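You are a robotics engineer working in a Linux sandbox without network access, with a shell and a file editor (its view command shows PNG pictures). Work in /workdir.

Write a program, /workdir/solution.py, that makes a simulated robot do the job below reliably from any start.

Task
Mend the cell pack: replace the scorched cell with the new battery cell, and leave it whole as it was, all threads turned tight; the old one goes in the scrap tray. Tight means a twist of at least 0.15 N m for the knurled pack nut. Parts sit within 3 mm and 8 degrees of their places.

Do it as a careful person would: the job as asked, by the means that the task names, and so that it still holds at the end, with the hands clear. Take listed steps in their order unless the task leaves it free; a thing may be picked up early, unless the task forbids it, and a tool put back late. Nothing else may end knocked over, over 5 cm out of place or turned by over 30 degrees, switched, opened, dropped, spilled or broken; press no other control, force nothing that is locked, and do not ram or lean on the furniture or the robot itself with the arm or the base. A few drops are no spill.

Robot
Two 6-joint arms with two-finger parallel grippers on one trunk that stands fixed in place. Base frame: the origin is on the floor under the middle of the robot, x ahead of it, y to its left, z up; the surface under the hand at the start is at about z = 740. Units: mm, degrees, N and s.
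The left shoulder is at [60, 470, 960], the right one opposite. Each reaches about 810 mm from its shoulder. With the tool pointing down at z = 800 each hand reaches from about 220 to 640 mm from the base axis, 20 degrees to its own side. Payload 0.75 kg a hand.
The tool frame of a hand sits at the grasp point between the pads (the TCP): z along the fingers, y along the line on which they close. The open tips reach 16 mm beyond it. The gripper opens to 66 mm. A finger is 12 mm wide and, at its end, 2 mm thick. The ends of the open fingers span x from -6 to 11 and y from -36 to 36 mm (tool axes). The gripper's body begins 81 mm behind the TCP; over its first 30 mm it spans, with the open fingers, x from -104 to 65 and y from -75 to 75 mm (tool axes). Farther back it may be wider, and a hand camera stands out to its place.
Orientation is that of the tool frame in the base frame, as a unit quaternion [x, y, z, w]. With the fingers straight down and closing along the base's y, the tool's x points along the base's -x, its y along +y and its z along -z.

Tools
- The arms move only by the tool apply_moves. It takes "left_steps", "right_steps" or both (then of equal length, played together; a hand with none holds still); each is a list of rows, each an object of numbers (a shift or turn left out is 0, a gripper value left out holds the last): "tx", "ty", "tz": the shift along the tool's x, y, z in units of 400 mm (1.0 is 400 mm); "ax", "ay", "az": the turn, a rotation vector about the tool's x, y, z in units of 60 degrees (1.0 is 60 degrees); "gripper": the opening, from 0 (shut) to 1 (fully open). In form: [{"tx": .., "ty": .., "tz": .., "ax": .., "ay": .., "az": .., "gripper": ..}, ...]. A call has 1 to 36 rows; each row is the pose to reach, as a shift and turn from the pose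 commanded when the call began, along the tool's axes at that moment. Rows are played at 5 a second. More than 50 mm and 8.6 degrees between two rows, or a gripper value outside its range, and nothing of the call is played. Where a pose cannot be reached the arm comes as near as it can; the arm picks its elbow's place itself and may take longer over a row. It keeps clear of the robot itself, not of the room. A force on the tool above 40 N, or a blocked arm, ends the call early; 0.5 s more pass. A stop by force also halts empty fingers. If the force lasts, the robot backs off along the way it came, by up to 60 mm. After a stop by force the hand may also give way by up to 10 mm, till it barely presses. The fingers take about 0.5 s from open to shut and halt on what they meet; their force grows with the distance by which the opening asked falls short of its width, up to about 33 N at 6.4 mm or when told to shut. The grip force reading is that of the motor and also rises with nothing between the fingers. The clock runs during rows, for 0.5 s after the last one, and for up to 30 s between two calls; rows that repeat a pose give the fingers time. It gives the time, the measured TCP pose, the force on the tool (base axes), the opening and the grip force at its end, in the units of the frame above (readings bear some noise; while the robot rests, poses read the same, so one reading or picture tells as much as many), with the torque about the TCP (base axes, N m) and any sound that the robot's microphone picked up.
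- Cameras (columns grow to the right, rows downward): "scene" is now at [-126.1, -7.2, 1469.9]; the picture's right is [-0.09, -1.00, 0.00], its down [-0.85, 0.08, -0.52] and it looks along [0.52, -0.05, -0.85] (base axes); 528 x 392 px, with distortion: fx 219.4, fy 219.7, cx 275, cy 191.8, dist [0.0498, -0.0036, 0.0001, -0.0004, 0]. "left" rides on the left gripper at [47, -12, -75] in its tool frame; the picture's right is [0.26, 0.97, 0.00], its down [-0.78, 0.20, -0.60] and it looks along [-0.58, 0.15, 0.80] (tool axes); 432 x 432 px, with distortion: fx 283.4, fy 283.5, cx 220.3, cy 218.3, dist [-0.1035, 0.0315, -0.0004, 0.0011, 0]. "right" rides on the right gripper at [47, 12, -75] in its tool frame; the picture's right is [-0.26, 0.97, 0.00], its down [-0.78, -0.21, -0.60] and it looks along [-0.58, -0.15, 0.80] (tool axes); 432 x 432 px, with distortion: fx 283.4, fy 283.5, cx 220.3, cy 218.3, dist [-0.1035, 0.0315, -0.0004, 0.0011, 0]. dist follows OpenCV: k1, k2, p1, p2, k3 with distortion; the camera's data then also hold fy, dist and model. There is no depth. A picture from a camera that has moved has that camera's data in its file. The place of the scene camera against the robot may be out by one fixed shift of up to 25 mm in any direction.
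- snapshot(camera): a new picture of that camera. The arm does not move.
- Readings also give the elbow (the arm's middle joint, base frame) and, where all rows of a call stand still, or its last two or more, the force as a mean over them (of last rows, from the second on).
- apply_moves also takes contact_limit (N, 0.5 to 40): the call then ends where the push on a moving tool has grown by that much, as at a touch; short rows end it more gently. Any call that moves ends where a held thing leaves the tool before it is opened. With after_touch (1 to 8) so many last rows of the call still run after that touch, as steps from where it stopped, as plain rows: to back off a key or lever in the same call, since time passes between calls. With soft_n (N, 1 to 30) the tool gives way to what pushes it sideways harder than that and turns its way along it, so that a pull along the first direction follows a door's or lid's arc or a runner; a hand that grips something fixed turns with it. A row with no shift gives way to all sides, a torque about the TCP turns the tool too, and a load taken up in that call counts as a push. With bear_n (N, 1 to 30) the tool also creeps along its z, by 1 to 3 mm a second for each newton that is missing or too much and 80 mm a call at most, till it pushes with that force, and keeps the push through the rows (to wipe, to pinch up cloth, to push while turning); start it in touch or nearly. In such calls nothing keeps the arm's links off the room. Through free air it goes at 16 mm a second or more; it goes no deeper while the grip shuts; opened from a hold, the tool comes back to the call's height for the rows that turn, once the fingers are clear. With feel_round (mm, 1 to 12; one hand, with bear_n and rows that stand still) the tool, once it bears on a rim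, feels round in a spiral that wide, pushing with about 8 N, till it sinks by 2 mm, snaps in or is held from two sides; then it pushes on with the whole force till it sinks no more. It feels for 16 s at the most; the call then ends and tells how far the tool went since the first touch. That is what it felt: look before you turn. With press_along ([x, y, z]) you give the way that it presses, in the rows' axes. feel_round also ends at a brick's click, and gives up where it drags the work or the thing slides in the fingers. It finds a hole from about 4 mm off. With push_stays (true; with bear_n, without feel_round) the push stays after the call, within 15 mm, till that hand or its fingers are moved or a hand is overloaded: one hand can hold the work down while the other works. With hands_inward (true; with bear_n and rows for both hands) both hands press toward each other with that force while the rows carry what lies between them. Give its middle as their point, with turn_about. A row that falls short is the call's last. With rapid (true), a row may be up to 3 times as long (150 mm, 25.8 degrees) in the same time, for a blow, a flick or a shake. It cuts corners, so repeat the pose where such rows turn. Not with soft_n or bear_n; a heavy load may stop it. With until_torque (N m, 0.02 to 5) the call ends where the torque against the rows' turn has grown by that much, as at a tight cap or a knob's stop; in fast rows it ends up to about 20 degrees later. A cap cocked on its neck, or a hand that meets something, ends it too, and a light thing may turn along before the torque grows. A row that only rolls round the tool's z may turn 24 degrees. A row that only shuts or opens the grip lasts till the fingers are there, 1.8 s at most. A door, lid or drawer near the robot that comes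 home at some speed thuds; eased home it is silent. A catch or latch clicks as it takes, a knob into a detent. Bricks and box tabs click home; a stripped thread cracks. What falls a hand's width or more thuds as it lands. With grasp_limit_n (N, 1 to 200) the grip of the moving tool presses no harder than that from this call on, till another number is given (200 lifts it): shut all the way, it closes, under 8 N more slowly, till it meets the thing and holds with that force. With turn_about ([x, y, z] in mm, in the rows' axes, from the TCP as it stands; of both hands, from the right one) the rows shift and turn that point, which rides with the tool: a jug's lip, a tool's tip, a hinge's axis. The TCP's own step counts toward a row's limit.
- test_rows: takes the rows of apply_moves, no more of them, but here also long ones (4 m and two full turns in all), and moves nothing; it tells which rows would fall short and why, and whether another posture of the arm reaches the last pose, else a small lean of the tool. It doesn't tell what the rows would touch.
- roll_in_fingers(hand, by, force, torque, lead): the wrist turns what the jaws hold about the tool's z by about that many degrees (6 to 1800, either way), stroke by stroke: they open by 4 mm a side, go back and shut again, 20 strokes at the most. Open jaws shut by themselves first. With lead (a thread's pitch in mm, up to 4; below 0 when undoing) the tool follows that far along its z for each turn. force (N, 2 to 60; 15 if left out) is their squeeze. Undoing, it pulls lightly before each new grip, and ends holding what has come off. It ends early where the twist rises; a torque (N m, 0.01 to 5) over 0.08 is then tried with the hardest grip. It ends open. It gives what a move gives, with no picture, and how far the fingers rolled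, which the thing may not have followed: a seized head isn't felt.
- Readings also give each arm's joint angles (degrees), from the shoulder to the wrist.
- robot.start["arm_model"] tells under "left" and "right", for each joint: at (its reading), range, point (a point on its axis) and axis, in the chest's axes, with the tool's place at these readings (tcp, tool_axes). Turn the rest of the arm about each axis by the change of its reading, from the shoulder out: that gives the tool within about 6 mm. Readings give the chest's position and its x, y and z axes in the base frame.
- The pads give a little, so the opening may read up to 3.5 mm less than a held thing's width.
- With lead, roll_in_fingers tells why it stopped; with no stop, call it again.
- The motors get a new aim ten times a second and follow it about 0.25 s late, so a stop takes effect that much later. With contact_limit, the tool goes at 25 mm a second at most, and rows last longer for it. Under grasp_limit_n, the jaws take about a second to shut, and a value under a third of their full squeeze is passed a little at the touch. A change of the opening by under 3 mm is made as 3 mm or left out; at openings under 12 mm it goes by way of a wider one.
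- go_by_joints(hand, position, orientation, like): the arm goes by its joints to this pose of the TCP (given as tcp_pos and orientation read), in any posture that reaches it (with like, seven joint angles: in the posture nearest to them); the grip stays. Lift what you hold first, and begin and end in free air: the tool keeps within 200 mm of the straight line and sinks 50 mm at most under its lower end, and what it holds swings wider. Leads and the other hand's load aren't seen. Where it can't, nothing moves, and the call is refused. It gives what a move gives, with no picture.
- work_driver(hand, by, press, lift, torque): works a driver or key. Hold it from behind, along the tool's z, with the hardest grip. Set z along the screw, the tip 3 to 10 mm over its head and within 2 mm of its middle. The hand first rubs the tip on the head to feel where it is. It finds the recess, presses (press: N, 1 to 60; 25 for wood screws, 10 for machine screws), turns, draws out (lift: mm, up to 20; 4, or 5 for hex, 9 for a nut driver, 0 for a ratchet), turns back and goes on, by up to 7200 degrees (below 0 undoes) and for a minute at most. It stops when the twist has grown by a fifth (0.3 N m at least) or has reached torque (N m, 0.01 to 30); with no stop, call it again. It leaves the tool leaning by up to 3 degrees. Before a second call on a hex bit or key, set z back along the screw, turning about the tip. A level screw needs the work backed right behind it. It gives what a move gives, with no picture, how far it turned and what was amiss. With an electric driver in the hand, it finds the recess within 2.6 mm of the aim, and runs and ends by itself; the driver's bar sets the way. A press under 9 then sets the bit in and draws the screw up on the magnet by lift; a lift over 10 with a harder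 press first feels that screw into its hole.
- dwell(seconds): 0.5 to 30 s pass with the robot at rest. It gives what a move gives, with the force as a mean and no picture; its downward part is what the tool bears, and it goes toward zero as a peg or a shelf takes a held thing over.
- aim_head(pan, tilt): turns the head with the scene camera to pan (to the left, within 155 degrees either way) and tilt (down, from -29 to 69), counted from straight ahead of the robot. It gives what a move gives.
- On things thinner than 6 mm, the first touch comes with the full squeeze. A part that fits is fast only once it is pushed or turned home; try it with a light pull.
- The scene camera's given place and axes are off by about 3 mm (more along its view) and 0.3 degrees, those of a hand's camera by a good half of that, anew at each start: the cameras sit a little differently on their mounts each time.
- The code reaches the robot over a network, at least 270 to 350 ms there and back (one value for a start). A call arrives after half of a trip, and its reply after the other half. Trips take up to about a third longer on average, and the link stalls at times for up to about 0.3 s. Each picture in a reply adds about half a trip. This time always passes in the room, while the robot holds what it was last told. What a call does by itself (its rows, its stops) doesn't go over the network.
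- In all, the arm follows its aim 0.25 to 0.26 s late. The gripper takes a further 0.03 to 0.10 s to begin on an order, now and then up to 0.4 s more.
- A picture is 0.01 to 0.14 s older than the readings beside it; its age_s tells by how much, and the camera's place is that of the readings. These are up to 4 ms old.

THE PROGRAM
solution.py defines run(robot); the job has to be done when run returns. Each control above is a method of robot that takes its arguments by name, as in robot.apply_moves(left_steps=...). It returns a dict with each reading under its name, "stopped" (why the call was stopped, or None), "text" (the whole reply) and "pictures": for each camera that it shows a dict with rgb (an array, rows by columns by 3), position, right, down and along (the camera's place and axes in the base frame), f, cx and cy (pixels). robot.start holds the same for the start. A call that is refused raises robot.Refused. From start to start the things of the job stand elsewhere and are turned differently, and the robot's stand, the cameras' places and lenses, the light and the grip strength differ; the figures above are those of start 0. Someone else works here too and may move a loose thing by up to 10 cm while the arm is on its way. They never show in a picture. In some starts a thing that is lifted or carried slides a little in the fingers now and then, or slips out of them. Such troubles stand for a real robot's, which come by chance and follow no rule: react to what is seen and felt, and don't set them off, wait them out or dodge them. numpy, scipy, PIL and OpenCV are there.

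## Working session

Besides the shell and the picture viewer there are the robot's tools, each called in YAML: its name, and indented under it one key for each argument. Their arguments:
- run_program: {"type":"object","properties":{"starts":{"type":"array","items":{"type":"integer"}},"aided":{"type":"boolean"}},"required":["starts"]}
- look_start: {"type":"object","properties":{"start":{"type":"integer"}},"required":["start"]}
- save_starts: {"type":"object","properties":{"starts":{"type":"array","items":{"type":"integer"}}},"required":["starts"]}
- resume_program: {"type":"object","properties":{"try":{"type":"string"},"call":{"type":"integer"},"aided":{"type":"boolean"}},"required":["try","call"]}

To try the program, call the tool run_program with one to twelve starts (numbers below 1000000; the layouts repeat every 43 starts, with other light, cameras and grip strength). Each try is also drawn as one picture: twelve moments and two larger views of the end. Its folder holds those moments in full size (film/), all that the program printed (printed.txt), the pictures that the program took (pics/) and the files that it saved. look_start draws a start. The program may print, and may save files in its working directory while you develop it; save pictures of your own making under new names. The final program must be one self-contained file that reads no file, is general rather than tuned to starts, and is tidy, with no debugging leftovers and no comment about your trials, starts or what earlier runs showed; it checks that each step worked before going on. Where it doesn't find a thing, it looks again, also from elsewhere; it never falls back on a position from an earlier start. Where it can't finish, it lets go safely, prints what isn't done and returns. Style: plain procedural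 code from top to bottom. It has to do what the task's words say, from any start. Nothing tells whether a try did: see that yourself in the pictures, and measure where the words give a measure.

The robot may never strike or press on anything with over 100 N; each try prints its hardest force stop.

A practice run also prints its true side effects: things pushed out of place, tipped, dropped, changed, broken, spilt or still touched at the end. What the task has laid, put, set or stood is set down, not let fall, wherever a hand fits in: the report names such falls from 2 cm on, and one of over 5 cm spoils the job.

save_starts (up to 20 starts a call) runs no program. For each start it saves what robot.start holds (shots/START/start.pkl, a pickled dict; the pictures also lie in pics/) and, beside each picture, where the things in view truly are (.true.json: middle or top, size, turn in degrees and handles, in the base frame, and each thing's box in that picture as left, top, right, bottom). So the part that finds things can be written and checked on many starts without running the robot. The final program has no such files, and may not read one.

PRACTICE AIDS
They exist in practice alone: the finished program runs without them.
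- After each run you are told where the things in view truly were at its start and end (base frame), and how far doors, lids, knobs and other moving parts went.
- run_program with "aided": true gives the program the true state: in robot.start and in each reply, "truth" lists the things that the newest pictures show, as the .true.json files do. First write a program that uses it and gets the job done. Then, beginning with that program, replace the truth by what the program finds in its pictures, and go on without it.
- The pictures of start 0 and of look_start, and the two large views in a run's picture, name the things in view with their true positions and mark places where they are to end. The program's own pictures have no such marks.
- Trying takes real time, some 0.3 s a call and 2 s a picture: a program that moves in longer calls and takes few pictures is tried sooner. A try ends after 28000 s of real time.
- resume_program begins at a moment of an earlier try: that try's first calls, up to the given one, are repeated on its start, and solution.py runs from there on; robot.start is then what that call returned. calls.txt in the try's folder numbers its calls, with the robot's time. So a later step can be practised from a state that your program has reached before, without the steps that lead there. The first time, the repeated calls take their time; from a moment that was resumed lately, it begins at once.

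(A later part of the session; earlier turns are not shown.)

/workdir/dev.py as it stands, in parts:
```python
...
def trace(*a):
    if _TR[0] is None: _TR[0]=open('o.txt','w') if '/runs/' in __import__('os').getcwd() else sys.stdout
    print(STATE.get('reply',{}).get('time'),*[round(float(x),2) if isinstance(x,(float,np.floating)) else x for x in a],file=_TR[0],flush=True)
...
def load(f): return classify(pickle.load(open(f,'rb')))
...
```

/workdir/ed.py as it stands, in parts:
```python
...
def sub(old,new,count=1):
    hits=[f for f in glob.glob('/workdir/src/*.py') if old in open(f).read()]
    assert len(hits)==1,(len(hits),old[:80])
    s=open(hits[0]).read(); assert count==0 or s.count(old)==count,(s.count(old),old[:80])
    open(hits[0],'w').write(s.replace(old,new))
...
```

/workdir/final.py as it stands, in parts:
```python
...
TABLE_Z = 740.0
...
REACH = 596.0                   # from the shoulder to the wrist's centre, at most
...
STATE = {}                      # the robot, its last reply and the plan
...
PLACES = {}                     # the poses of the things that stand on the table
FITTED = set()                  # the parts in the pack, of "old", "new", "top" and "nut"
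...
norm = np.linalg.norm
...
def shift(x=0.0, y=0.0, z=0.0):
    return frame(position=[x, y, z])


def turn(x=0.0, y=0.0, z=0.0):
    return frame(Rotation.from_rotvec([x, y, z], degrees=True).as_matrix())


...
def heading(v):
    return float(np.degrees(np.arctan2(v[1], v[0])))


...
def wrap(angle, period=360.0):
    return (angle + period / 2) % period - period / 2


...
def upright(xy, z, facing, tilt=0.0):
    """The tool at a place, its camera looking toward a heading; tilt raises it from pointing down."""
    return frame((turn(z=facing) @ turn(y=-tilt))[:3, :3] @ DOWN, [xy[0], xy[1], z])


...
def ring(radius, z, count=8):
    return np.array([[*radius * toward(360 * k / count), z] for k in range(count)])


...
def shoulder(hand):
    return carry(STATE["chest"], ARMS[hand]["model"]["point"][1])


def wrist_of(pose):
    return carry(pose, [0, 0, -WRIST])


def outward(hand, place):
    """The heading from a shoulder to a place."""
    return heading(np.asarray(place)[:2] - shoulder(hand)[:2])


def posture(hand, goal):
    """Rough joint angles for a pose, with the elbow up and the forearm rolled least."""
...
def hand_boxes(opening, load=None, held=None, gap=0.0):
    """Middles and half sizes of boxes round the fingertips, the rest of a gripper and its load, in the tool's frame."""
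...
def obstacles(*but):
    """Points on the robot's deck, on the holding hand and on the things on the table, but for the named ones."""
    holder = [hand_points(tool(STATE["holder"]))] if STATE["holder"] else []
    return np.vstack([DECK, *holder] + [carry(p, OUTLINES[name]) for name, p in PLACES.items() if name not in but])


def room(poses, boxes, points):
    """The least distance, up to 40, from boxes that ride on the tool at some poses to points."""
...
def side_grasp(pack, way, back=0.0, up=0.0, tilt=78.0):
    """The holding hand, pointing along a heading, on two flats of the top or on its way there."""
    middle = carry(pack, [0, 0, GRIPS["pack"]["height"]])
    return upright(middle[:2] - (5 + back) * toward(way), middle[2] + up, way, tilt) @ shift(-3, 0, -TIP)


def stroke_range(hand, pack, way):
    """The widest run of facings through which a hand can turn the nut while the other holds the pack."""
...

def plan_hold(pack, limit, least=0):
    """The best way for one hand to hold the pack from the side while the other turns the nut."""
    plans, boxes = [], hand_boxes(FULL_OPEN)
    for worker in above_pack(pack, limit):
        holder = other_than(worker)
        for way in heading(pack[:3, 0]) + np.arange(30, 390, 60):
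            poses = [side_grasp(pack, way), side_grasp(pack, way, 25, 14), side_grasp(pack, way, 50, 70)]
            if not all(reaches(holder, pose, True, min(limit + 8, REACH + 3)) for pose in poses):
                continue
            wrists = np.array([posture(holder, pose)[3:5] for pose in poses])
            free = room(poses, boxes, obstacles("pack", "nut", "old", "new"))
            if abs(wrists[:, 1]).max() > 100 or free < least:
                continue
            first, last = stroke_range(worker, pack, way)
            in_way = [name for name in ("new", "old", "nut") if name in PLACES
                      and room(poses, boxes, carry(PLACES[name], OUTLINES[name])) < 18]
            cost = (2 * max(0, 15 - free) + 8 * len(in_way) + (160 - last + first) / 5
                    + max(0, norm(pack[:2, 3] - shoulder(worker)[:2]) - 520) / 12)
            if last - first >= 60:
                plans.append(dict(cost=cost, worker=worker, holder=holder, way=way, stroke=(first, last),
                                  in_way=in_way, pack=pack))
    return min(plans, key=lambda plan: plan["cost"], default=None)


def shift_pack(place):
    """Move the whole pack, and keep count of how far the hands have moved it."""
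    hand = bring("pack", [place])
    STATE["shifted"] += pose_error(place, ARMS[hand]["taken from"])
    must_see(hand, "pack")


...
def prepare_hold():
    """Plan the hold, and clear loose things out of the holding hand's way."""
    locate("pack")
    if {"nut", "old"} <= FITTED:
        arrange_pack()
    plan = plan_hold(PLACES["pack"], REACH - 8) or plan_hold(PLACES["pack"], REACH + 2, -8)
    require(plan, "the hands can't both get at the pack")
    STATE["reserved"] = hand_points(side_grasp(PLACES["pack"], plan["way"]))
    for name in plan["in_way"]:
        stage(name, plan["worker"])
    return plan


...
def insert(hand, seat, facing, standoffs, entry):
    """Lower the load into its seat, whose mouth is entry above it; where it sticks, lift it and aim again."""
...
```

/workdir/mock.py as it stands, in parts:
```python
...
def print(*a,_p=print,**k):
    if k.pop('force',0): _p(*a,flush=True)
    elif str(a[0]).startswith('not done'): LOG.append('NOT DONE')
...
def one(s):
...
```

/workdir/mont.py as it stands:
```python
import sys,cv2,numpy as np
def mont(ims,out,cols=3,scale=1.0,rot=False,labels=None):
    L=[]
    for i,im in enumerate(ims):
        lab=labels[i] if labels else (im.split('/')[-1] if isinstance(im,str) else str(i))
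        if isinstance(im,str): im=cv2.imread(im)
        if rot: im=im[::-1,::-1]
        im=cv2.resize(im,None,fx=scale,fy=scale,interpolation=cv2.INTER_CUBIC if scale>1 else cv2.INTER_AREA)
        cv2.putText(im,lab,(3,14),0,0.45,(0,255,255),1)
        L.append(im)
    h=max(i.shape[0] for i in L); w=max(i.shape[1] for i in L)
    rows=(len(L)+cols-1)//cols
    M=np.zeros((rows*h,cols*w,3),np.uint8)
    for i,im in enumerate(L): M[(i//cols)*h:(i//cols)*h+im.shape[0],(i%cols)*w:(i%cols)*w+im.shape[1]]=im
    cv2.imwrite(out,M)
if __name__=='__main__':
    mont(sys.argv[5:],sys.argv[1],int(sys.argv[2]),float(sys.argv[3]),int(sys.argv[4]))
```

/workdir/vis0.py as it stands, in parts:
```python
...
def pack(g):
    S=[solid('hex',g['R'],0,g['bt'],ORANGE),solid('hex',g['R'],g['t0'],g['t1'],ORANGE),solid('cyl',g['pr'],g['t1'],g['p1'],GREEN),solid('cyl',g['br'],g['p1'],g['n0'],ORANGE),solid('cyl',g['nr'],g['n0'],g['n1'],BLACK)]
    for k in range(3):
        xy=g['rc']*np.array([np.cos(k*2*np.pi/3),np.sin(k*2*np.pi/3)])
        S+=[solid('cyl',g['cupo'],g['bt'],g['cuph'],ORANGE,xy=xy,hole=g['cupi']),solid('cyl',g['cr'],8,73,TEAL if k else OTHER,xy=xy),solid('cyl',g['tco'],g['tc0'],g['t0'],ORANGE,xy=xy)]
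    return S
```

View /workdir/runs/060_start141/film.png

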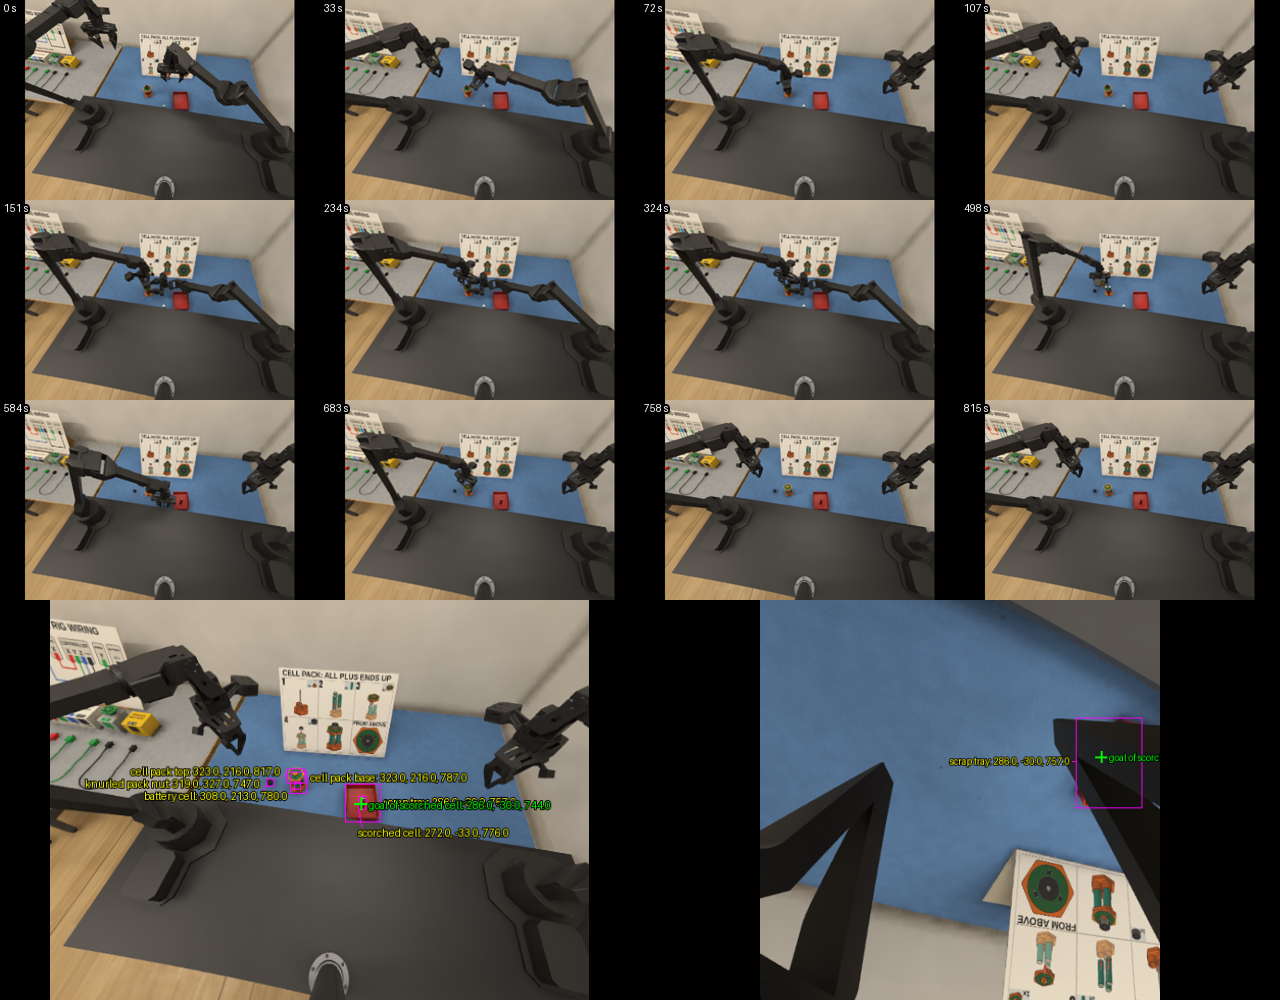

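```bash
cd /workdir && sed -n 95,212p src/a_geom.py; grep -n "GRIPS" -A8 src/c_model.py | head -40
```

```text
def lean_of(pose):
    """The angle between a part's z axis and the vertical."""
    return float(np.degrees(np.arccos(np.clip(pose[2, 2], -1, 1))))


def stands(pose):
    return lean_of(pose) < 14


def upright(xy, z, facing, tilt=0.0):
    """The tool at a place, its camera looking toward a heading; tilt raises it from pointing down."""
    return frame((turn(z=facing) @ turn(y=-tilt))[:3, :3] @ DOWN, [xy[0], xy[1], z])


def facing_of(pose):
    return heading(pose[:3, 1]) - 90


def grid(*axes):
    return np.stack(np.meshgrid(*axes, indexing="ij"), -1).reshape(-1, len(axes)).astype(float)


def ring(radius, z, count=8):
    return np.array([[*radius * toward(360 * k / count), z] for k in range(count)])


def fractions(count):
    """Equal steps up to 1, more than count of them."""
    return np.linspace(0, 1, int(count) + 2)[1:]


# ---------------------------------------------------------------- kinematics

def forward(hand, q):
    """The tool's pose at joint angles q, and its Jacobian."""
    model = ARMS[hand]["model"]
    pose = STATE["chest"]
    axes, points = [], []
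    for angle, j in zip(q, JOINTS):
        axis, point = unit(np.array(model["axis"][j])), np.array(model["point"][j])
        axes.append(pose[:3, :3] @ axis)
        points.append(carry(pose, point))
        pose = pose @ shift(*point) @ turn(*axis * (angle - model["at"][j])) @ shift(*-point)
    pose = pose @ frame(Rotation.from_matrix(np.array(model["tool_axes"]).T).as_matrix(), model["tcp"])
    axes = np.array(axes)
    return pose, np.vstack([np.radians(np.cross(axes, pose[:3, 3] - points)).T, axes.T])


def pose_error(goal, pose):
    return np.r_[goal[:3, 3] - pose[:3, 3], turn_of(goal[:3, :3] @ pose[:3, :3].T)]


def shoulder(hand):
    return carry(STATE["chest"], ARMS[hand]["model"]["point"][1])


def wrist_of(pose):
    return carry(pose, [0, 0, -WRIST])


def outward(hand, place):
    """The heading from a shoulder to a place."""
    return heading(np.asarray(place)[:2] - shoulder(hand)[:2])


def posture(hand, goal):
    """Rough joint angles for a pose, with the elbow up and the forearm rolled least."""
    side = -1 if hand == "left" else 1
    out = wrist_of(goal) - shoulder(hand)
    rise = heading([norm(out[:2]), out[2]])
    bend = np.degrees(np.arccos(min(norm(out) / 606, 0.995)))
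    local = (inv(turn(z=heading(out)) @ turn(y=bend - rise)) @ goal)[:3, :3] @ [[0, 0, -1], [0, 1, 0], [1, 0, 0]]
    forearm, pitch, spin = Rotation.from_matrix(local).as_euler("XYX", degrees=True)
    if abs(forearm) > 90:
        forearm, pitch, spin = wrap(forearm + 180), -pitch, wrap(spin + 180)
    return [side * heading(out), 78.7 - rise - bend, 11.3 + 2 * bend, side * forearm, pitch, side * spin]


def inverse(hand, goal, q=None):
    """Joint angles for a pose, or for as near to it as the arm reaches; near q if that is given."""
    goal = within_reach(hand, goal, REACH + 9)
    q = np.array(posture(hand, goal) if q is None else q, float)
    for _ in range(40):
        pose, jacobian = forward(hand, q)
        error = pose_error(goal, pose)
        if abs(error).max() < 1e-3:
            break
        step = np.linalg.solve(jacobian.T @ jacobian + 1e-4 * np.eye(6), jacobian.T @ error)
        q += step * min(1, 15 / max(abs(step).max(), 1e-9))
        q[2] = max(q[2], 14.0)
    return q


def reaches(hand, pose, sideways=False, limit=REACH):
    """Whether an arm reaches a pose with some play; only sideways may the wrist bend upward."""
    out = wrist_of(pose) - shoulder(hand)
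    if norm(out) > limit or norm(out[:2]) < 190:
        return False
    q = posture(hand, pose)
    return q[1] < 67 and abs(q[5]) < 166 and (abs(q[4]) > 12 if sideways else 20 < q[4] < 120)


def within_reach(hand, pose, limit=REACH):
    """A pose drawn toward the shoulder as far as the arm needs it."""
    out = wrist_of(pose) - shoulder(hand)
    return shift(*unit(out[:2]) * min(0, np.sqrt(limit ** 2 - out[2] ** 2) - norm(out[:2]))) @ pose


def line(hand, start, end, step):
    """Poses along a straight line, turning the way that the wrist's range allows."""
    first, last = (outward(hand, wrist_of(p)) + wrap(facing_of(p) - outward(hand, wrist_of(p))) for p in (start, end))
    spin = last - first if abs(last - first) < 345 else 0.0
    rest = turn_of(inv(turn(z=spin) @ start) @ end)
    return [frame((turn(z=spin * t) @ start @ turn(*rest * t))[:3, :3], start[:3, 3] * (1 - t) + end[:3, 3] * t)
            for t in fractions(max(norm(end[:3, 3] - start[:3, 3]) / step, (abs(spin) + norm(rest)) / 8))]


43:GRIPS = {"pack": dict(height=TOP_Z + 11, aside=2.5, opening=FULL_OPEN, width=55.5, lean=64),
44-         "top": dict(height=11, aside=2.5, opening=FULL_OPEN, width=55.5, lean=64),
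45-         "nut": dict(height=10.5, aside=0.5, opening=38, width=2 * NUT_R, lean=52),
46-         "old": dict(height=55, aside=2.5, opening=33, width=2 * CELL_R, lean=78),
47-         "new": dict(height=55, aside=2.5, opening=33, width=2 * CELL_R, lean=78)}
48-
49-BASE = [hexagon(1.0, FLOOR_Z + 0.5), cylinder(2.5, FLOOR_Z, ROD_Z, SHINY)]
50-BASE += [cylinder(12.3, FLOOR_Z, RIM_Z, ORANGE, at=c, hole=10.4) for c in CUPS]
51-
```

```bash
cd /workdir && sed -n 1,60p src/c_model.py; cat dev.py; cat g.sh w.sh pv.py
```

```text
# ---------------------------------------------------------------- solid models

def cylinder(radius, z0, z1, side, top=None, at=(0.0, 0.0), hole=0.0):
    """An upright cylinder or tube with sample points along its rims."""
    points, tangents = [], []
    for r, z in [(radius, z0), (radius, z1)] + [(hole, z1)] * (hole > 0):
        a = np.linspace(0, 2 * np.pi, max(10, int(4 * r)), endpoint=False)
        points.append(np.c_[at[0] + r * np.cos(a), at[1] + r * np.sin(a), np.full(len(a), z)])
        tangents.append(np.c_[-np.sin(a), np.cos(a), 0 * a])
    return dict(radius=radius, z0=z0, z1=z1, at=np.array(at, float), hole=hole, side=side,
                top=side if top is None else top, points=np.vstack(points), tangents=np.vstack(tangents))


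def block(foot, head, material):
    """The convex solid between two polygons, with sample points along its edges."""
    edges = [(face[k - 1], face[k]) for face in (foot, head) for k in range(len(face))]
    points, tangents = [], []
    for a, b in np.array(edges + list(zip(foot, head)), float):
        length = norm(b - a)
        steps = np.arange(2.0, length - 1.5, 1.75)[:, None]
        points.append(a + steps * (b - a) / length)
        tangents.append(0 * steps + (b - a) / length)
    planes = np.unique(ConvexHull(np.vstack([foot, head])).equations.round(6), axis=0)
    return dict(planes=planes, side=material, points=np.vstack(points), tangents=np.vstack(tangents))


def hexagon(z0, z1):
    corners = [32.1 * toward(a) for a in range(30, 390, 60)]
    return block([[*c, z0] for c in corners], [[*c, z1] for c in corners], ORANGE)


CELL_R, CELL_H = 9.2, 65.0
CUPS = [15.4 * toward(a) for a in (0, 120, 240)]    # in the base's frame
FLOOR_Z, RIM_Z, ROD_Z = 8.0, 26.0, 93.5             # heights over the base's foot
TOP_Z, NUT_Z = 67.0, 87.0                           # where the feet of top and nut sit
NUT_R, NUT_H = 12.9, 14.0
END_FOR_END = shift(z=CELL_H - 1.5) @ turn(x=180)

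TITLES = {"pack": "the pack", "top": "the pack's top", "nut": "the nut", "old": "the scorched cell",
          "new": "the new cell", "tray": "the scrap tray"}
# Where the pads take a thing: over its foot and aside of the tool's axis; the opening before, its width,
# and how far the hand can lean when it puts the thing down.
GRIPS = {"pack": dict(height=TOP_Z + 11, aside=2.5, opening=FULL_OPEN, width=55.5, lean=64),
         "top": dict(height=11, aside=2.5, opening=FULL_OPEN, width=55.5, lean=64),
         "nut": dict(height=10.5, aside=0.5, opening=38, width=2 * NUT_R, lean=52),
         "old": dict(height=55, aside=2.5, opening=33, width=2 * CELL_R, lean=78),
         "new": dict(height=55, aside=2.5, opening=33, width=2 * CELL_R, lean=78)}

BASE = [hexagon(1.0, FLOOR_Z + 0.5), cylinder(2.5, FLOOR_Z, ROD_Z, SHINY)]
BASE += [cylinder(12.3, FLOOR_Z, RIM_Z, ORANGE, at=c, hole=10.4) for c in CUPS]


def cell_model(side=TEAL, z=0.0, at=(0.0, 0.0)):
    return [cylinder(CELL_R, z, z + CELL_H - 1.5, side, TEAL, at=at),
            cylinder(7.2, z + CELL_H - 1.5, z + CELL_H - 1.4, GREY, at=at)]


def scorched_model(side=SHINY, top=GREY):
    """The scorched cell, whose sleeve has shrunk."""
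    return [cylinder(8.55, 0, CELL_H - 3, side, top), cylinder(9.1, CELL_H - 3, CELL_H - 1.5, side, top)]
import glob,pickle,json,sys,time
for _f in sorted(glob.glob('/workdir/src/[a-w]_*.py')): exec(compile(open(_f).read(),_f,'exec'))
from mont import mont
np.set_printoptions(precision=2,suppress=True,linewidth=200)
def rpose(r,h): return frame(Rotation.from_quat(r[h+'_orientation']).as_matrix(),r[h+'_tcp_pos'])
def draw(p,solids,M,others=(),sc=3,half=100):
    X,u,nn,a,b=visible_edges(p,solids,M,others)
    im=cv2.resize((255*(p['rgb'][:,:,::-1]/255.)**0.7).astype(np.uint8),None,fx=sc,fy=sc,interpolation=cv2.INTER_CUBIC)
    if len(X)==0: return cv2.resize(im,(int(2*half*sc),)*2)
    off,w=find_edges(p,u,nn,a,b,3)
    for a,ww,o in zip(u,w,off): cv2.circle(im,tuple(((a+.5)*sc).astype(int)),1,(0,255,0) if ww>.5 and abs(o)<1 else (0,0,255),-1)
    c=((u.min(0)+u.max(0))/2*sc).astype(int); h=int(half*sc); c=np.clip(c,h,np.array(im.shape[1::-1])-h)
    return im[c[1]-h:c[1]+h,c[0]-h:c[0]+h]
def lastrun(k=-1): return sorted(glob.glob('/workdir/runs/*'))[k]
_TR=[None]
def trace(*a):
    if _TR[0] is None: _TR[0]=open('o.txt','w') if '/runs/' in __import__('os').getcwd() else sys.stdout
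    print(STATE.get('reply',{}).get('time'),*[round(float(x),2) if isinstance(x,(float,np.floating)) else x for x in a],file=_TR[0],flush=True)
def extra(r): return [l for l in r['text'].split('\n') if not l.startswith(('left_','right_','chest','head','time','stops so far','left joints allow','right joints allow'))]
def truth(name,r=None): return [(t['centre'],t['yaw'],t['tilt']) for t in (r or STATE['reply'])['truth'] if t['name']==name]
def checkpoint(name,**kw):
    pickle.dump((ARMS,{k:v for k,v in STATE.items() if k!='robot'},kw,PLACES,FITTED,_N[0]),open(name+'.pkl','wb')); trace('CHECKPOINT',name,_N[0])
def restore(robot,path):
    a,s,kw,pl,fi,n=pickle.load(open(path,'rb')); ARMS.update(a); STATE.update(s); STATE['robot']=robot; PLACES.update(pl); FITTED.update(fi); _N[0]=n; return kw
def trace_if(c,*a):
    if c: trace(*a)
def trace_picture(p):
    p['meta']=dict(places=dict(PLACES),fitted=set(FITTED),arms={h:dict(a) for h,a in ARMS.items()},truth=STATE['reply'].get('truth')); dump(p,'p%04d'%_N[0]); trace('pic',_N[0])
def trace_step(k):
    checkpoint('s%d'%k); trace('STEP',k,STEPS[k][1],{n:tuple(int(v) for v in [*p[:3,3],heading(p[:3,0])]) for n,p in PLACES.items()})
def resume(robot,run,k,last=99):
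    restore(robot,f'/workdir/runs/{run}/s{k}.pkl')
    for j in range(k,min(last+1,len(STEPS))):
        trace_step(j)
        if not persist(STEPS[j][0],3): return
_N=[0]; _call=call
def call(name,**kw):
    _N[0]+=1; r=_call(name,**kw)
    if name!='snapshot' and (extra(r) or r['stopped']): trace('  #',_N[0],name,extra(r))
    return r
def dump(p,name): pickle.dump({k:v for k,v in p.items() if k not in('like','image')},open(name+'.pic','wb'))
def load(f): return classify(pickle.load(open(f,'rb')))
def layout(s):
    o={}
    for c in ['scene','left','right']:
        for t in json.load(open(f'/workdir/shots/{s%43}/pics/000_{c}.true.json'))['things']:
            n=t['name']; k={'cell pack base':'pack','cell pack top':'pack','scrap tray':'tray','scrap':'tray','leaflet':'leaflet'}.get(n)
            if n=='battery cell' and t['centre'][2]<776: k='new'
            if k: o[k]=(np.array(t.get('centre',t.get('top'))[:2]),t['yaw'])
    return o
def classes(p):
    col={ORANGE:(0,140,255),GREEN:(0,200,0),TEAL:(220,220,0),GREY:(90,90,90),WHITE:(160,160,160),RED:(0,0,255),MAT:(120,0,0)}
    return np.clip(sum(p['like'][...,k:k+1]*np.array(c) for k,c in col.items()),0,255).astype(np.uint8)
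#!/bin/bash
d=/workdir/runs/$1
echo "== $1"
grep -E "${2:-SETBACK|PLAN|ARRANGE|SIDE|TAKE|DOWN|INSERT|START|TIGHTEN|#}" $d/o.txt | grep -v "torque grew" | sed 's/  */ /g' | cut -c1-${3:-110}
#!/bin/bash
awk -v a=$2 -v b=$3 '$1>=a && $1<=b' /workdir/runs/$1/o.txt | grep -v -E "${4:-CHECKPOINT}" | sed -E 's/(steer.*\]) \[[^],]*\]$/\1/; s/  */ /g' | cut -c1-${5:-150}
import sys,cv2,numpy as np,glob
d=sys.argv[1]; ims=[]
for n in sys.argv[2:]:
    f=glob.glob(f'/workdir/runs/{d}/pics/{int(n):03d}_*.png')[0]
    im=cv2.imread(f); im=cv2.resize(im,(400,int(400*im.shape[0]/im.shape[1]))); im=cv2.copyMakeBorder(im,0,400-im.shape[0],0,0,0)
    cv2.putText(im,f.split('/')[-1][:-4],(4,16),0,.55,(0,255,255),1); ims.append(im)
while len(ims)%3: ims.append(0*ims[0])
cv2.imwrite('/workdir/pics/a.png',np.vstack([np.hstack(ims[k:k+3]) for k in range(0,len(ims),3)]))
```

```bash
cd /workdir && sed -n 1,6p runs/060_start103/calls.txt | cut -c1-260; grep -n "REACH\s*=\|WRIST\s*=\|^TIP" src/*.py; grep -l "missed the pack's top" runs/*/printed.txt; grep -h "TAKE" runs/05[25]*/o.txt | grep " top " | awk '{print $5}' | sort -n | uniq -c
```

```text
1 1.9 s apply_moves
2 4.3 s apply_moves
3 4.6 s snapshot
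4 8.8 s apply_moves
5 9.1 s snapshot
6 12.3 s apply_moves
src/a_geom.py:18:TIP = 16.0                      # the fingertips' reach beyond the TCP
src/a_geom.py:19:WRIST = 200.0                   # from the wrist's centre to the TCP
src/a_geom.py:20:REACH = 596.0                   # from the shoulder to the wrist's centre, at most
runs/047_start47/printed.txt
runs/052_start81/printed.txt
runs/060_start103/printed.txt
runs/060_start110/printed.txt
      5 54.1
     17 54.2
     10 54.3
     12 54.4
      5 54.5
```

```bash
cd /workdir && for r in 047_start47 052_start81; do t=$(grep "missed the pack's top" runs/$r/o.txt | head -1 | awk '{print int($1)}'); echo == $r $t; ./w.sh $r $((t-14)) $((t+1)) CHECKPOINT 140; done; cat runs/047_start47/printed.txt runs/052_start81/printed.txt
```

```text
== 047_start47 565
551.4 pic 396
551.4 fit pack 0.87 219 [436.25 -43.38 741.03] 0.04 True False
551.4 white [1. 1.]
551.4 white [1. 1.]
551.4 white [1. 1.]
551.4 old seen 0.89
551.4 STEP 5 put the top back {'leaflet': (508, -18, 740, -91), 'tray': (403, -298, 740, 58), 'pack': (436, -43, 741, -125), 'nut': (400, -1
555.5 pic 399
555.5 fit top 0.98 278 [340.84 -3.58 740.08] 0.68 True False
555.5 fit top 0.88 253 [340.88 -3.6 740.05] 0.72 True False
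558.2 shove right [ 1.24 0.3 -0.31 -0.1 0.42 0.09] [1.3, 2.0, 2.9]
559.8 steer right [-0.52 0.69 12.79 -0.19 -0.04 0.07] [0.7, 0.4, 1.4]
561.0 steer right [-0.2 -0.37 8.2 0.4 -0.23 0.07] [0.1, 1.9, 1.9]
562.2 steer right [-1.28 1.14 1.4 0.07 -0.48 0.06] [-0.8, -2.7, 2.0]
563.2 steer right [ 0.03 0.69 -0.43 0.28 -0.12 0.16] [-0.5, 0.3, 2.0]
565.0 SETBACK the fingers missed the pack's top
== 052_start81 502
489.2 pic 326
489.2 fit top 0.9 256 [304.69 47.67 740.78] 0.18 True False
489.2 fit top 0.81 232 [304.67 47.68 740.81] 0.15 True False
492.3 steer left [0.14 0. 0.14 0.14 0.47 0.03] [0.3, -0.1, 2.2]
494.0 steer left [-0.32 -0.34 12.15 0.25 0.43 0.13] [-0.7, 1.8, 1.9]
495.2 steer left [-0.39 -0.19 8.35 0.22 0.32 0.13] [-0.2, -0.9, 2.5]
496.5 steer left [-0.2 -0.3 4.05 0.24 0.43 0.12] [-0.7, -0.2, 3.0]
497.6 steer left [-0.39 -0.54 1.45 0.21 0.32 0.12] [-0.8, 0.0, 2.5]
498.7 steer left [ 0.34 0.89 0.04 -0.09 0.52 0.12] [1.0, 0.1, 2.7]
499.7 steer left [ 0.28 0.77 -0.16 0.02 0.49 0.12] [0.0, -0.8, 2.4]
500.8 steer left [ 0.24 -0.29 -0.45 0.13 0.46 0.01] [-1.6, 2.4, 2.5]
502.7 SETBACK the fingers missed the pack's top
the fingers missed the pack's top
the nut bears a twist of 0.30 N m
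the pack is mended
the fingers missed the pack's top
the nut bears a twist of 0.41 N m
the pack is mended
```

```bash
cd /workdir && ./w.sh 047_start47 565 640 "steer|shove|white|CHECK|pic|lower" 120 | head -20; ./w.sh 052_start81 502 580 "steer|shove|white|CHECK|pic|lower" 120 | head -20
```

```text
565.0 SETBACK the fingers missed the pack's top
581.1 spot tray 403.0 -298.0 58.75 1.0
585.9 fit pack 0.87 223 [436.56 -43.32 741.12] 0.03 True False
585.9 old seen 0.89
589.2 spot top 354.45 -82.52 0.0 1.0
589.2 spot top 682.44 11.52 0.0 0.52
589.2 fit top 0.92 262 [357.65 -80.6 739.25] 0.59 True False
589.2 fit top 0.93 262 [357.63 -80.61 739.3 ] 0.65 True False
589.2 fit top 0.89 255 [357.57 -80.69 739.48] 0.79 True False
589.2 fit top 0.92 261 [357.63 -80.61 739.3 ] 0.65 True False
589.2 fit top 0.89 254 [357.57 -80.69 739.48] 0.8 True False
589.2 fit top 0.89 252 [357.55 -80.69 739.56] 0.76 True False
589.2 fit top 0.89 251 [357.55 -80.66 739.55] 0.69 True False
589.2 fit top 0.89 255 [357.56 -80.69 739.48] 0.79 True False
589.2 fit top 0.93 263 [357.63 -80.61 739.31] 0.65 True False
589.2 fit top 0.89 255 [357.56 -80.69 739.48] 0.8 True False
589.2 fit top 0.93 263 [357.63 -80.61 739.3 ] 0.64 True False
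589.2 fit top 0.92 261 [357.63 -80.61 739.29] 0.58 True False
589.2 fit top 0.93 263 [357.63 -80.6 739.27] 0.59 True False
589.2 fit top 0.93 262 [357.61 -80.63 739.35] 0.64 True False
502.7 SETBACK the fingers missed the pack's top
517.9 SWING left [-0.17 -0.06 0.36 0.07 -0.33 -0.11] 86.13
517.9 spot tray 334.0 -156.0 79.69 1.0
522.8 fit pack 0.96 244 [403.25 47.43 740.19] 0.03 True False
522.8 old seen 0.86
526.2 spot top 353.02 128.02 0.0 1.0
526.2 fit top 0.9 257 [352.39 125.4 739.91] 0.21 True False
526.2 fit top 0.9 257 [352.38 125.4 739.91] 0.2 True False
526.2 fit top 0.96 272 [352.43 125.4 739.84] 0.38 True False
526.2 fit top 0.89 254 [352.36 125.41 739.98] 0.21 True False
526.2 fit top 0.95 271 [352.43 125.4 739.84] 0.39 True False
526.2 fit top 0.96 272 [352.43 125.41 739.84] 0.4 True False
526.2 fit top 0.95 271 [352.43 125.4 739.84] 0.39 True False
526.2 fit top 0.96 272 [352.43 125.41 739.84] 0.4 True False
526.2 fit top 0.88 253 [352.37 125.4 739.95] 0.2 True False
526.2 fit top 0.96 272 [352.43 125.41 739.84] 0.39 True False
526.2 fit top 0.9 256 [352.39 125.39 739.9 ] 0.2 True False
526.2 fit top 0.9 257 [352.38 125.41 739.91] 0.21 True False
526.2 fit top 0.9 256 [352.39 125.4 739.89] 0.2 True False
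526.2 fit top 0.9 257 [352.38 125.41 739.92] 0.21 True False
```

```bash
cd /workdir && cat > x16.py <<'E'
import sys
src=open('/workdir/mock.py').read().split("if __name__")[0]
exec(src)
_ph=prepare_hold
def prepare_hold():
    plan=_ph()
    if M['step']==6:
        p=PLACES['pack']; h=plan['holder']
        r=max(norm(wrist_of(side_grasp(p,plan['way'],*a))-shoulder(h)) for a in ((0,0),(25,14),(50,70)))
        w=norm(wrist_of(upright(p[:2,3],TABLE_Z+130,0))-shoulder(plan['worker']))
        bad=[0,0]
        for k,(rad,ang) in enumerate(((12,5),(25,12))):
          for o in ring(rad,0,8):
            for s in (-ang,0,ang):
                q=shift(*o)@p@turn(z=s)
                bad[k]+=not (any_hold(q) if 'any_hold' in globals() else (plan_hold(q,REACH-8) or plan_hold(q,REACH+2,-8)))
        M['info']=(h[0],round(r),round(w),round(wrap(plan['way']-outward(h,p[:3,3]))),round(plan['cost']),STATE['shifted'][[0,1,5]].round().tolist(),bad)
    return plan
def two(s):
    r=one(s); return s,r[1],M.get('info'),r[4]
if __name__=='__main__':
    from multiprocessing import Pool
    for r in Pool(2).imap(two,eval(sys.argv[1])):
        if len(sys.argv)<3 or not r[2] or r[2][-1][0] or any(r[2][-2]): print(*r,force=1)
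E
time python3 x16.py "range(43)"
```

```text
0 [262, 131] ('r', 509, 410, 44, 10, [0.0, 0.0, 0.0], [0, 3]) []
1 [332, -8] ('l', 395, 547, -32, 7, [0.0, 0.0, 0.0], [0, 0]) []
2 [363, 88] ('r', 477, 500, 32, 6, [0.0, 0.0, 0.0], [0, 0]) []
3 [327, 57] ('r', 401, 495, 21, 23, [-18.0, 0.0, -12.0], [0, 0]) []
4 [436, -21] ('l', 501, 582, -41, 8, [0.0, -18.0, 0.0], [0, 9]) []
5 [309, 252] ('r', 543, 379, -3, 15, [23.0, -23.0, 18.0], [3, 11]) []
6 [328, 24] ('l', 340, 573, -20, 7, [0.0, 0.0, 0.0], [0, 0]) []
7 [357, 40] ('r', 417, 534, 25, 4, [0.0, 0.0, 0.0], [0, 0]) []
8 [381, 106] ('r', 546, 497, 43, 9, [13.0, 13.0, 0.0], [0, 0]) []
9 [263, 119] ('r', 434, 420, 18, 26, [0.0, 0.0, -12.0], [2, 3]) []
10 [460, -108] ('l', 498, 551, -6, 2, [0.0, 0.0, 0.0], [0, 0]) []
11 [264, -3] ('l', 423, 521, -50, 12, [0.0, 0.0, 0.0], [0, 0]) []
12 [311, 217] ('r', 557, 361, 30, 6, [-18.0, 0.0, -12.0], [7, 11]) []
13 [409, -46] ('l', 500, 560, -44, 8, [0.0, 0.0, 0.0], [0, 0]) []
14 [291, -24] ('r', 441, 556, 58, 12, [0.0, 0.0, 0.0], [0, 0]) []
15 [436, -118] ('l', 501, 527, -15, 0, [0.0, 0.0, 0.0], [0, 0]) []
16 [430, 77] ('r', 511, 551, 36, 6, [0.0, 0.0, 0.0], [0, 0]) []
17 [383, 94] ('r', 501, 508, 36, 6, [0.0, 0.0, 0.0], [0, 0]) []
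18 [287, 95] ('r', 445, 452, 30, 37, [0.0, 0.0, 0.0], [0, 0]) []
19 [403, 63] ('r', 429, 544, -4, 1, [0.0, 0.0, 12.0], [0, 0]) []
20 [305, 47] ('r', 481, 501, 52, 12, [0.0, 0.0, 0.0], [0, 0]) []
21 [324, -82] ('l', 488, 482, -44, 8, [0.0, 0.0, 0.0], [0, 0]) []
22 [438, 67] ('r', 475, 576, 29, 6, [0.0, -18.0, 0.0], [0, 3]) []
23 [438, -8] ('l', 474, 583, -32, 6, [0.0, -32.0, 0.0], [0, 9]) []
24 [360, -54] ('l', 492, 525, -47, 8, [0.0, 0.0, 0.0], [0, 0]) []
25 [417, 67] ('r', 442, 549, 8, 2, [0.0, 0.0, 0.0], [0, 0]) []
26 [334, 55] ('r', 394, 509, 11, 2, [0.0, 0.0, 0.0], [0, 0]) []
27 [424, -43] ('l', 427, 572, -7, 3, [0.0, 0.0, 0.0], [0, 0]) []
28 [485, 56] ('r', 479, 572, -10, 3, [-23.0, 23.0, 0.0], [0, 0]) []
29 [242, 70] ('r', 535, 453, 68, 8, [0.0, 0.0, 0.0], [0, 6]) []
30 [410, 112] ('r', 474, 513, -4, 0, [0.0, 0.0, 0.0], [0, 0]) []
31 [263, 55] ('r', 429, 475, 39, 10, [0.0, 0.0, 0.0], [0, 0]) []
32 [354, -13] ('l', 408, 554, -31, 8, [0.0, 0.0, 0.0], [0, 0]) []
33 [359, 23] ('l', 364, 587, -24, 9, [0.0, 0.0, 0.0], [0, 0]) ['swing leaflet 20']
34 [382, 14] ('r', 387, 569, 14, 5, [0.0, 0.0, -12.0], [0, 0]) []
35 [337, 99] ('r', 429, 476, 4, 0, [0.0, 0.0, 0.0], [0, 0]) []
36 [445, 82] ('r', 476, 558, 14, 2, [0.0, 0.0, 0.0], [0, 0]) []
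37 [433, 82] ('r', 470, 549, -14, 2, [0.0, 0.0, 0.0], [0, 0]) []
38 [397, 43] ('r', 413, 555, 9, 2, [0.0, 0.0, 0.0], [0, 0]) []
39 [319, 72] ('r', 415, 487, 20, 4, [0.0, 0.0, -12.0], [0, 0]) []
40 [406, -54] ('l', 476, 552, -34, 6, [0.0, 0.0, 0.0], [0, 0]) []
41 [470, -55] ('l', 490, 576, -24, 4, [-13.0, -13.0, 0.0], [0, 3]) []
42 [442, 65] ('r', 538, 568, 46, 9, [0.0, 0.0, 0.0], [0, 0]) []
real	0m36.130s
user	1m10.152s
sys	0m0.616s
```

```bash
cd /workdir && cat > x17.py <<'E'
import sys
src=open('/workdir/mock.py').read().split("if __name__")[0]
exec(src)
_ph=prepare_hold
def prepare_hold():
    plan=_ph()
    if M['step']==6:
        p=PLACES['pack']; h=plan['holder']; w=plan['worker']
        for o,s in [((0,0,0),0)]+[(o,s) for o in ring(12,0,8) for s in (-5,0,5)]:
            q=shift(*o)@p@turn(z=s)
            if norm(o)==0 or not (plan_hold(q,REACH-8) or plan_hold(q,REACH+2,-8)):
                way=plan['way']+s
                poses=[side_grasp(q,way,*a) for a in ((0,0),(25,14),(50,70))]
                print(q[:2,3].round(),round(way),[round(norm(wrist_of(x)-shoulder(h))) for x in poses],np.round(posture(h,poses[0])),round(room(poses,hand_boxes(66),obstacles("pack","nut","old","new"))),np.round(stroke_range(w,q,way)),force=1)
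    return plan
for s in eval(sys.argv[1]): print(one(s)[:2],force=1)
E
python3 x17.py "[12,5,9]"; python3 - <<'E'
import pickle
s=pickle.load(open('/workdir/shots/12/start.pkl','rb')); print(s['arm_model']['right']['range'])
E
```

```text
[293. 217.] 101 [557, 536, 513] [ 60.  65.  58. -70. -43.  54.] 39 [-17. 113.]
[305. 217.] 106 [576, 558, 537] [ 58.  70.  48. -81. -48.  64.] 36 [-16. 114.]
[301. 225.] 101 [568, 548, 524] [ 60.  68.  52. -74. -42.  58.] 40 [-15. 115.]
[301. 225.] 106 [581, 563, 542] [ 58.  72.  44. -82. -47.  66.] 40 [-15. 115.]
[293. 229.] 101 [567, 546, 523] [ 61.  68.  53. -73. -42.  58.] 40 [-16. 114.]
[293. 229.] 106 [580, 561, 540] [ 59.  71.  45. -81. -46.  65.] 40 [-16. 114.]
[285. 225.] 106 [573, 554, 532] [ 60.  69.  50. -79. -46.  62.] 40 [-17. 113.]
[301. 209.] 106 [567, 549, 528] [ 57.  68.  53. -79. -48.  60.] 29 [-17. 113.]
(12, [311, 217])
[332. 229.] 66 [543, 516, 486] [ 70.  62.  64.   9. -25.  -8.] 8 [-47. 113.]
[323. 238.] 61 [551, 525, 495] [ 73.  64.  60.  29. -25. -24.] -9 [-51. 109.]
[320. 229.] 61 [542, 516, 486] [ 73.  62.  64.  27. -27. -22.] -9 [-53. 107.]
[323. 221.] 61 [535, 509, 478] [ 72.  61.  67.  24. -28. -19.] -8 [-53. 107.]
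(5, [309, 252])
[263. 119.] 449 [434, 409, 380] [ 62.  47. 100. -36. -49.  19.] 5 [-30. 100.]
[255. 127.] 444 [430, 404, 374] [ 66.  47. 101. -24. -47.  13.] -8 [-40. 100.]
[251. 119.] 444 [421, 395, 364] [ 66.  46. 103. -24. -49.  12.] -9 [-31.  99.]
(9, [263, 119])
[[-175.0, 175.0], [-104.0, 70.0], [0.0, 0.0], [2.0, 178.0], [-175.0, 175.0], [-105.0, 126.0], [-175.0, 175.0]]
```

```bash
cd /workdir && cp -r src src_v7 && cat ed.py && python3 - <<'E'
exec(open('/workdir/ed.py').read())
sub('''def plan_hold(pack, limit, least=0):''','''def plan_hold(pack, limit, least=0, skews=(0,)):''')
sub('''        for way in heading(pack[:3, 0]) + np.arange(30, 390, 60):
''','''        for flat, skew in product(range(30, 390, 60), skews):
            way = heading(pack[:3, 0]) + flat + skew
''')
sub('''8 * len(in_way) + (160 - last + first) / 5
''','''8 * len(in_way) + (160 - last + first) / 5 + abs(skew)
''')
sub('''def shift_pack(place):''','''def any_hold(pack):
    """A hold with some play, or else one that uses up the reach and the room and may meet the flats askew."""
    return plan_hold(pack, REACH - 8) or plan_hold(pack, REACH + 2, -8, range(-12, 13, 6))


def shift_pack(place):''')
sub('''plan = plan_hold(PLACES["pack"], REACH - 8) or plan_hold(PLACES["pack"], REACH + 2, -8)''','''plan = any_hold(PLACES["pack"])''')
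E
time python3 x16.py "range(43)" q
```

```text
import glob
def sub(old,new,count=1):
    hits=[f for f in glob.glob('/workdir/src/*.py') if old in open(f).read()]
    assert len(hits)==1,(len(hits),old[:80])
    s=open(hits[0]).read(); assert count==0 or s.count(old)==count,(s.count(old),old[:80])
    open(hits[0],'w').write(s.replace(old,new))
def put(name,text):
    """replace top-level function name by text (empty deletes)"""
    import re
    hits=[f for f in glob.glob('/workdir/src/*.py') if re.search(r'^def %s\('%name,open(f).read(),re.M)]
    assert len(hits)==1,(hits,name)
    s=open(hits[0]).read()
    m=re.search(r'^def %s\(.*?(?=^\S(?<!\))|\Z)'%name,s[:],re.M|re.S)
    start=m.start(); rest=re.search(r'\n\n\n(?=\S)|\n*\Z',s[start:]); end=start+rest.end()
    open(hits[0],'w').write(s[:start]+(text.strip('\n')+'\n\n\n' if text.strip() else '')+s[end:])
3 [327, 57] ('r', 401, 495, 21, 23, [-18.0, 0.0, -12.0], [0, 0]) []
4 [436, -21] ('l', 501, 582, -41, 8, [0.0, -18.0, 0.0], [0, 9]) []
5 [309, 252] ('r', 543, 379, -3, 15, [23.0, -23.0, 18.0], [0, 7]) []
8 [381, 106] ('r', 546, 497, 43, 9, [13.0, 13.0, 0.0], [0, 0]) []
9 [263, 119] ('r', 434, 420, 18, 26, [0.0, 0.0, -12.0], [0, 0]) []
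12 [311, 217] ('r', 557, 361, 30, 6, [-18.0, 0.0, -12.0], [0, 1]) []
19 [403, 63] ('r', 429, 544, -4, 1, [0.0, 0.0, 12.0], [0, 0]) []
22 [438, 67] ('r', 475, 576, 29, 6, [0.0, -18.0, 0.0], [0, 3]) []
23 [438, -8] ('l', 474, 583, -32, 6, [0.0, -32.0, 0.0], [0, 9]) []
28 [485, 56] ('r', 479, 572, -10, 3, [-23.0, 23.0, 0.0], [0, 0]) []
34 [382, 14] ('r', 387, 569, 14, 5, [0.0, 0.0, -12.0], [0, 0]) []
39 [319, 72] ('r', 415, 487, 20, 4, [0.0, 0.0, -12.0], [0, 0]) []
41 [470, -55] ('l', 490, 576, -24, 4, [-13.0, -13.0, 0.0], [0, 3]) []
real	0m39.009s
user	1m15.742s
sys	0m0.479s
```

```bash
cd /workdir && time python3 x16.py "range(43,215)" q | grep -v "\[0, [0-9]*\]) \[\]" ; cat > solution.py <<'E'
import sys; sys.path.insert(0,'/workdir'); exec(open('/workdir/dev.py').read())
import os
_s=int(os.getcwd().split('start')[-1].split('/')[0]) if 'start' in os.getcwd() else -1
_ah=any_hold
def any_hold(pack):
    if _s==141: return _ah(pack)
    sk=(12,) if ('nut' in FITTED)==(_s%2==0) else (-12,)
    p=plan_hold(pack,REACH-8,0,sk); trace('SKEW',sk,bool(p))
    return p or _ah(pack)
E
```

```text
70 [415, -14] ('l', 459, 588, -38, 9, [0.0, 0.0, 0.0], [3, 6]) []
91 [298, 263] ('r', 565, 333, 19, 26, [-13.0, -13.0, -12.0], [2, 8]) []
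157 [444, 41] ('r', 470, 586, 27, 7, [0.0, 0.0, 0.0], [3, 9]) []
real	2m28.609s
user	4m50.238s
sys	0m1.571s
```

run_program:
  starts: [141,30,35]
  aided: true

```text
start 141: the program ran to its end; ended at 1025 s after 674 calls; force stops 0; side effects: none; picture: runs/061_start141/film.png
truly, at the start (base frame, mm): cell pack base middle [312.0, 217.0, 787.0], turned -67.0 degrees; battery cell middle [324.0, 207.0, 780.0], turned -67.0 degrees; battery cell middle [204.0, 78.0, 772.0], turned -43.0 degrees; cell pack top middle [311.0, 217.0, 817.0], turned -67.0 degrees; knurled pack nut middle [312.0, 217.0, 834.0], turned -67.0 degrees; scorched cell middle [297.0, 211.0, 780.0], turned -67.0 degrees; scrap top [286.0, -30.0, 744.0], turned -170.0 degrees; scrap tray middle [286.0, -30.0, 757.0], turned -170.0 degrees; leaflet middle [598.0, 115.0, 873.0], turned -86.0 degrees
truly, at the end (base frame, mm): cell pack base middle [315.0, 224.0, 787.0], turned -82.0 degrees; battery cell middle [325.0, 212.0, 780.0], turned -80.0 degrees; battery cell middle [300.0, 222.0, 780.0], turned -36.0 degrees; cell pack top middle [315.0, 224.0, 817.0], turned -81.0 degrees; knurled pack nut middle [315.0, 224.0, 834.0], turned 140.0 degrees; scorched cell middle [271.0, -32.0, 776.0], turned -81.0 degrees; scrap tray middle [286.0, -30.0, 757.0], turned -170.0 degrees
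the nut bears a twist of 0.34 N m
the pack is mended

start 30: the program ran to its end; ended at 1096 s after 700 calls; force stops 0; side effects: none; picture: runs/061_start30/film.png
truly, at the start (base frame, mm): cell pack base middle [410.0, 112.0, 787.0], turned -65.0 degrees; battery cell middle [422.0, 103.0, 780.0], turned -65.0 degrees; battery cell middle [411.0, 128.0, 780.0], turned -65.0 degrees; battery cell middle [363.0, 36.0, 772.0], turned 150.0 degrees; cell pack top middle [410.0, 112.0, 817.0], turned -65.0 degrees; knurled pack nut middle [410.0, 112.0, 834.0], turned -65.0 degrees; scorched cell middle [396.0, 106.0, 780.0], turned -65.0 degrees; scrap top [355.0, -261.0, 744.0], turned -89.0 degrees; scrap tray middle [355.0, -261.0, 757.0], turned -89.0 degrees; leaflet middle [704.0, -75.0, 873.0], turned -101.0 degrees
truly, at the end (base frame, mm): cell pack base middle [416.0, 124.0, 787.0], turned -68.0 degrees; battery cell middle [428.0, 114.0, 780.0], turned -70.0 degrees; battery cell middle [418.0, 139.0, 780.0], turned -74.0 degrees; battery cell middle [402.0, 118.0, 780.0], turned 144.0 degrees; cell pack top middle [416.0, 124.0, 817.0], turned 53.0 degrees; knurled pack nut middle [416.0, 124.0, 834.0], turned 94.0 degrees; scorched cell middle [353.0, -259.0, 776.0], turned -39.0 degrees; scrap top [355.0, -261.0, 744.0], turned -89.0 degrees; scrap tray middle [355.0, -261.0, 757.0], turned -89.0 degrees
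the holding hand missed the pack's top
the pack's top is not where it was
the nut bears a twist of 0.28 N m
the pack is mended

start 35: the program ran to its end; ended at 990 s after 685 calls; force stops 0; side effects: none; picture: runs/061_start35/film.png
truly, at the start (base frame, mm): cell pack base middle [337.0, 99.0, 787.0], turned -112.0 degrees; battery cell middle [339.0, 83.0, 780.0], turned -112.0 degrees; battery cell middle [349.0, 108.0, 780.0], turned -112.0 degrees; battery cell middle [349.0, 195.0, 772.0], turned 17.0 degrees; cell pack top middle [337.0, 99.0, 817.0], turned -112.0 degrees; knurled pack nut middle [337.0, 99.0, 834.0], turned -112.0 degrees; scorched cell middle [322.0, 104.0, 780.0], turned -112.0 degrees; scrap top [502.0, -117.0, 744.0], turned -43.0 degrees; leaflet middle [503.0, 332.0, 873.0], turned -48.0 degrees; scrap tray middle [502.0, -117.0, 757.0], turned -43.0 degrees
truly, at the end (base frame, mm): cell pack base middle [337.0, 114.0, 787.0], turned -105.0 degrees; battery cell middle [341.0, 99.0, 780.0], turned -108.0 degrees; battery cell middle [321.0, 118.0, 780.0], turned 96.0 degrees; cell pack top middle [336.0, 114.0, 817.0], turned 135.0 degrees; knurled pack nut middle [337.0, 114.0, 834.0], turned -113.0 degrees; scorched cell middle [484.0, -112.0, 776.0], turned -95.0 degrees; scrap top [502.0, -117.0, 744.0], turned -43.0 degrees; leaflet middle [503.0, 332.0, 873.0], turned -48.0 degrees; scrap tray middle [502.0, -117.0, 757.0], turned -43.0 degrees
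the pack's top slipped out of the fingers
the nut bears a twist of 0.31 N m
the pack is mended
```

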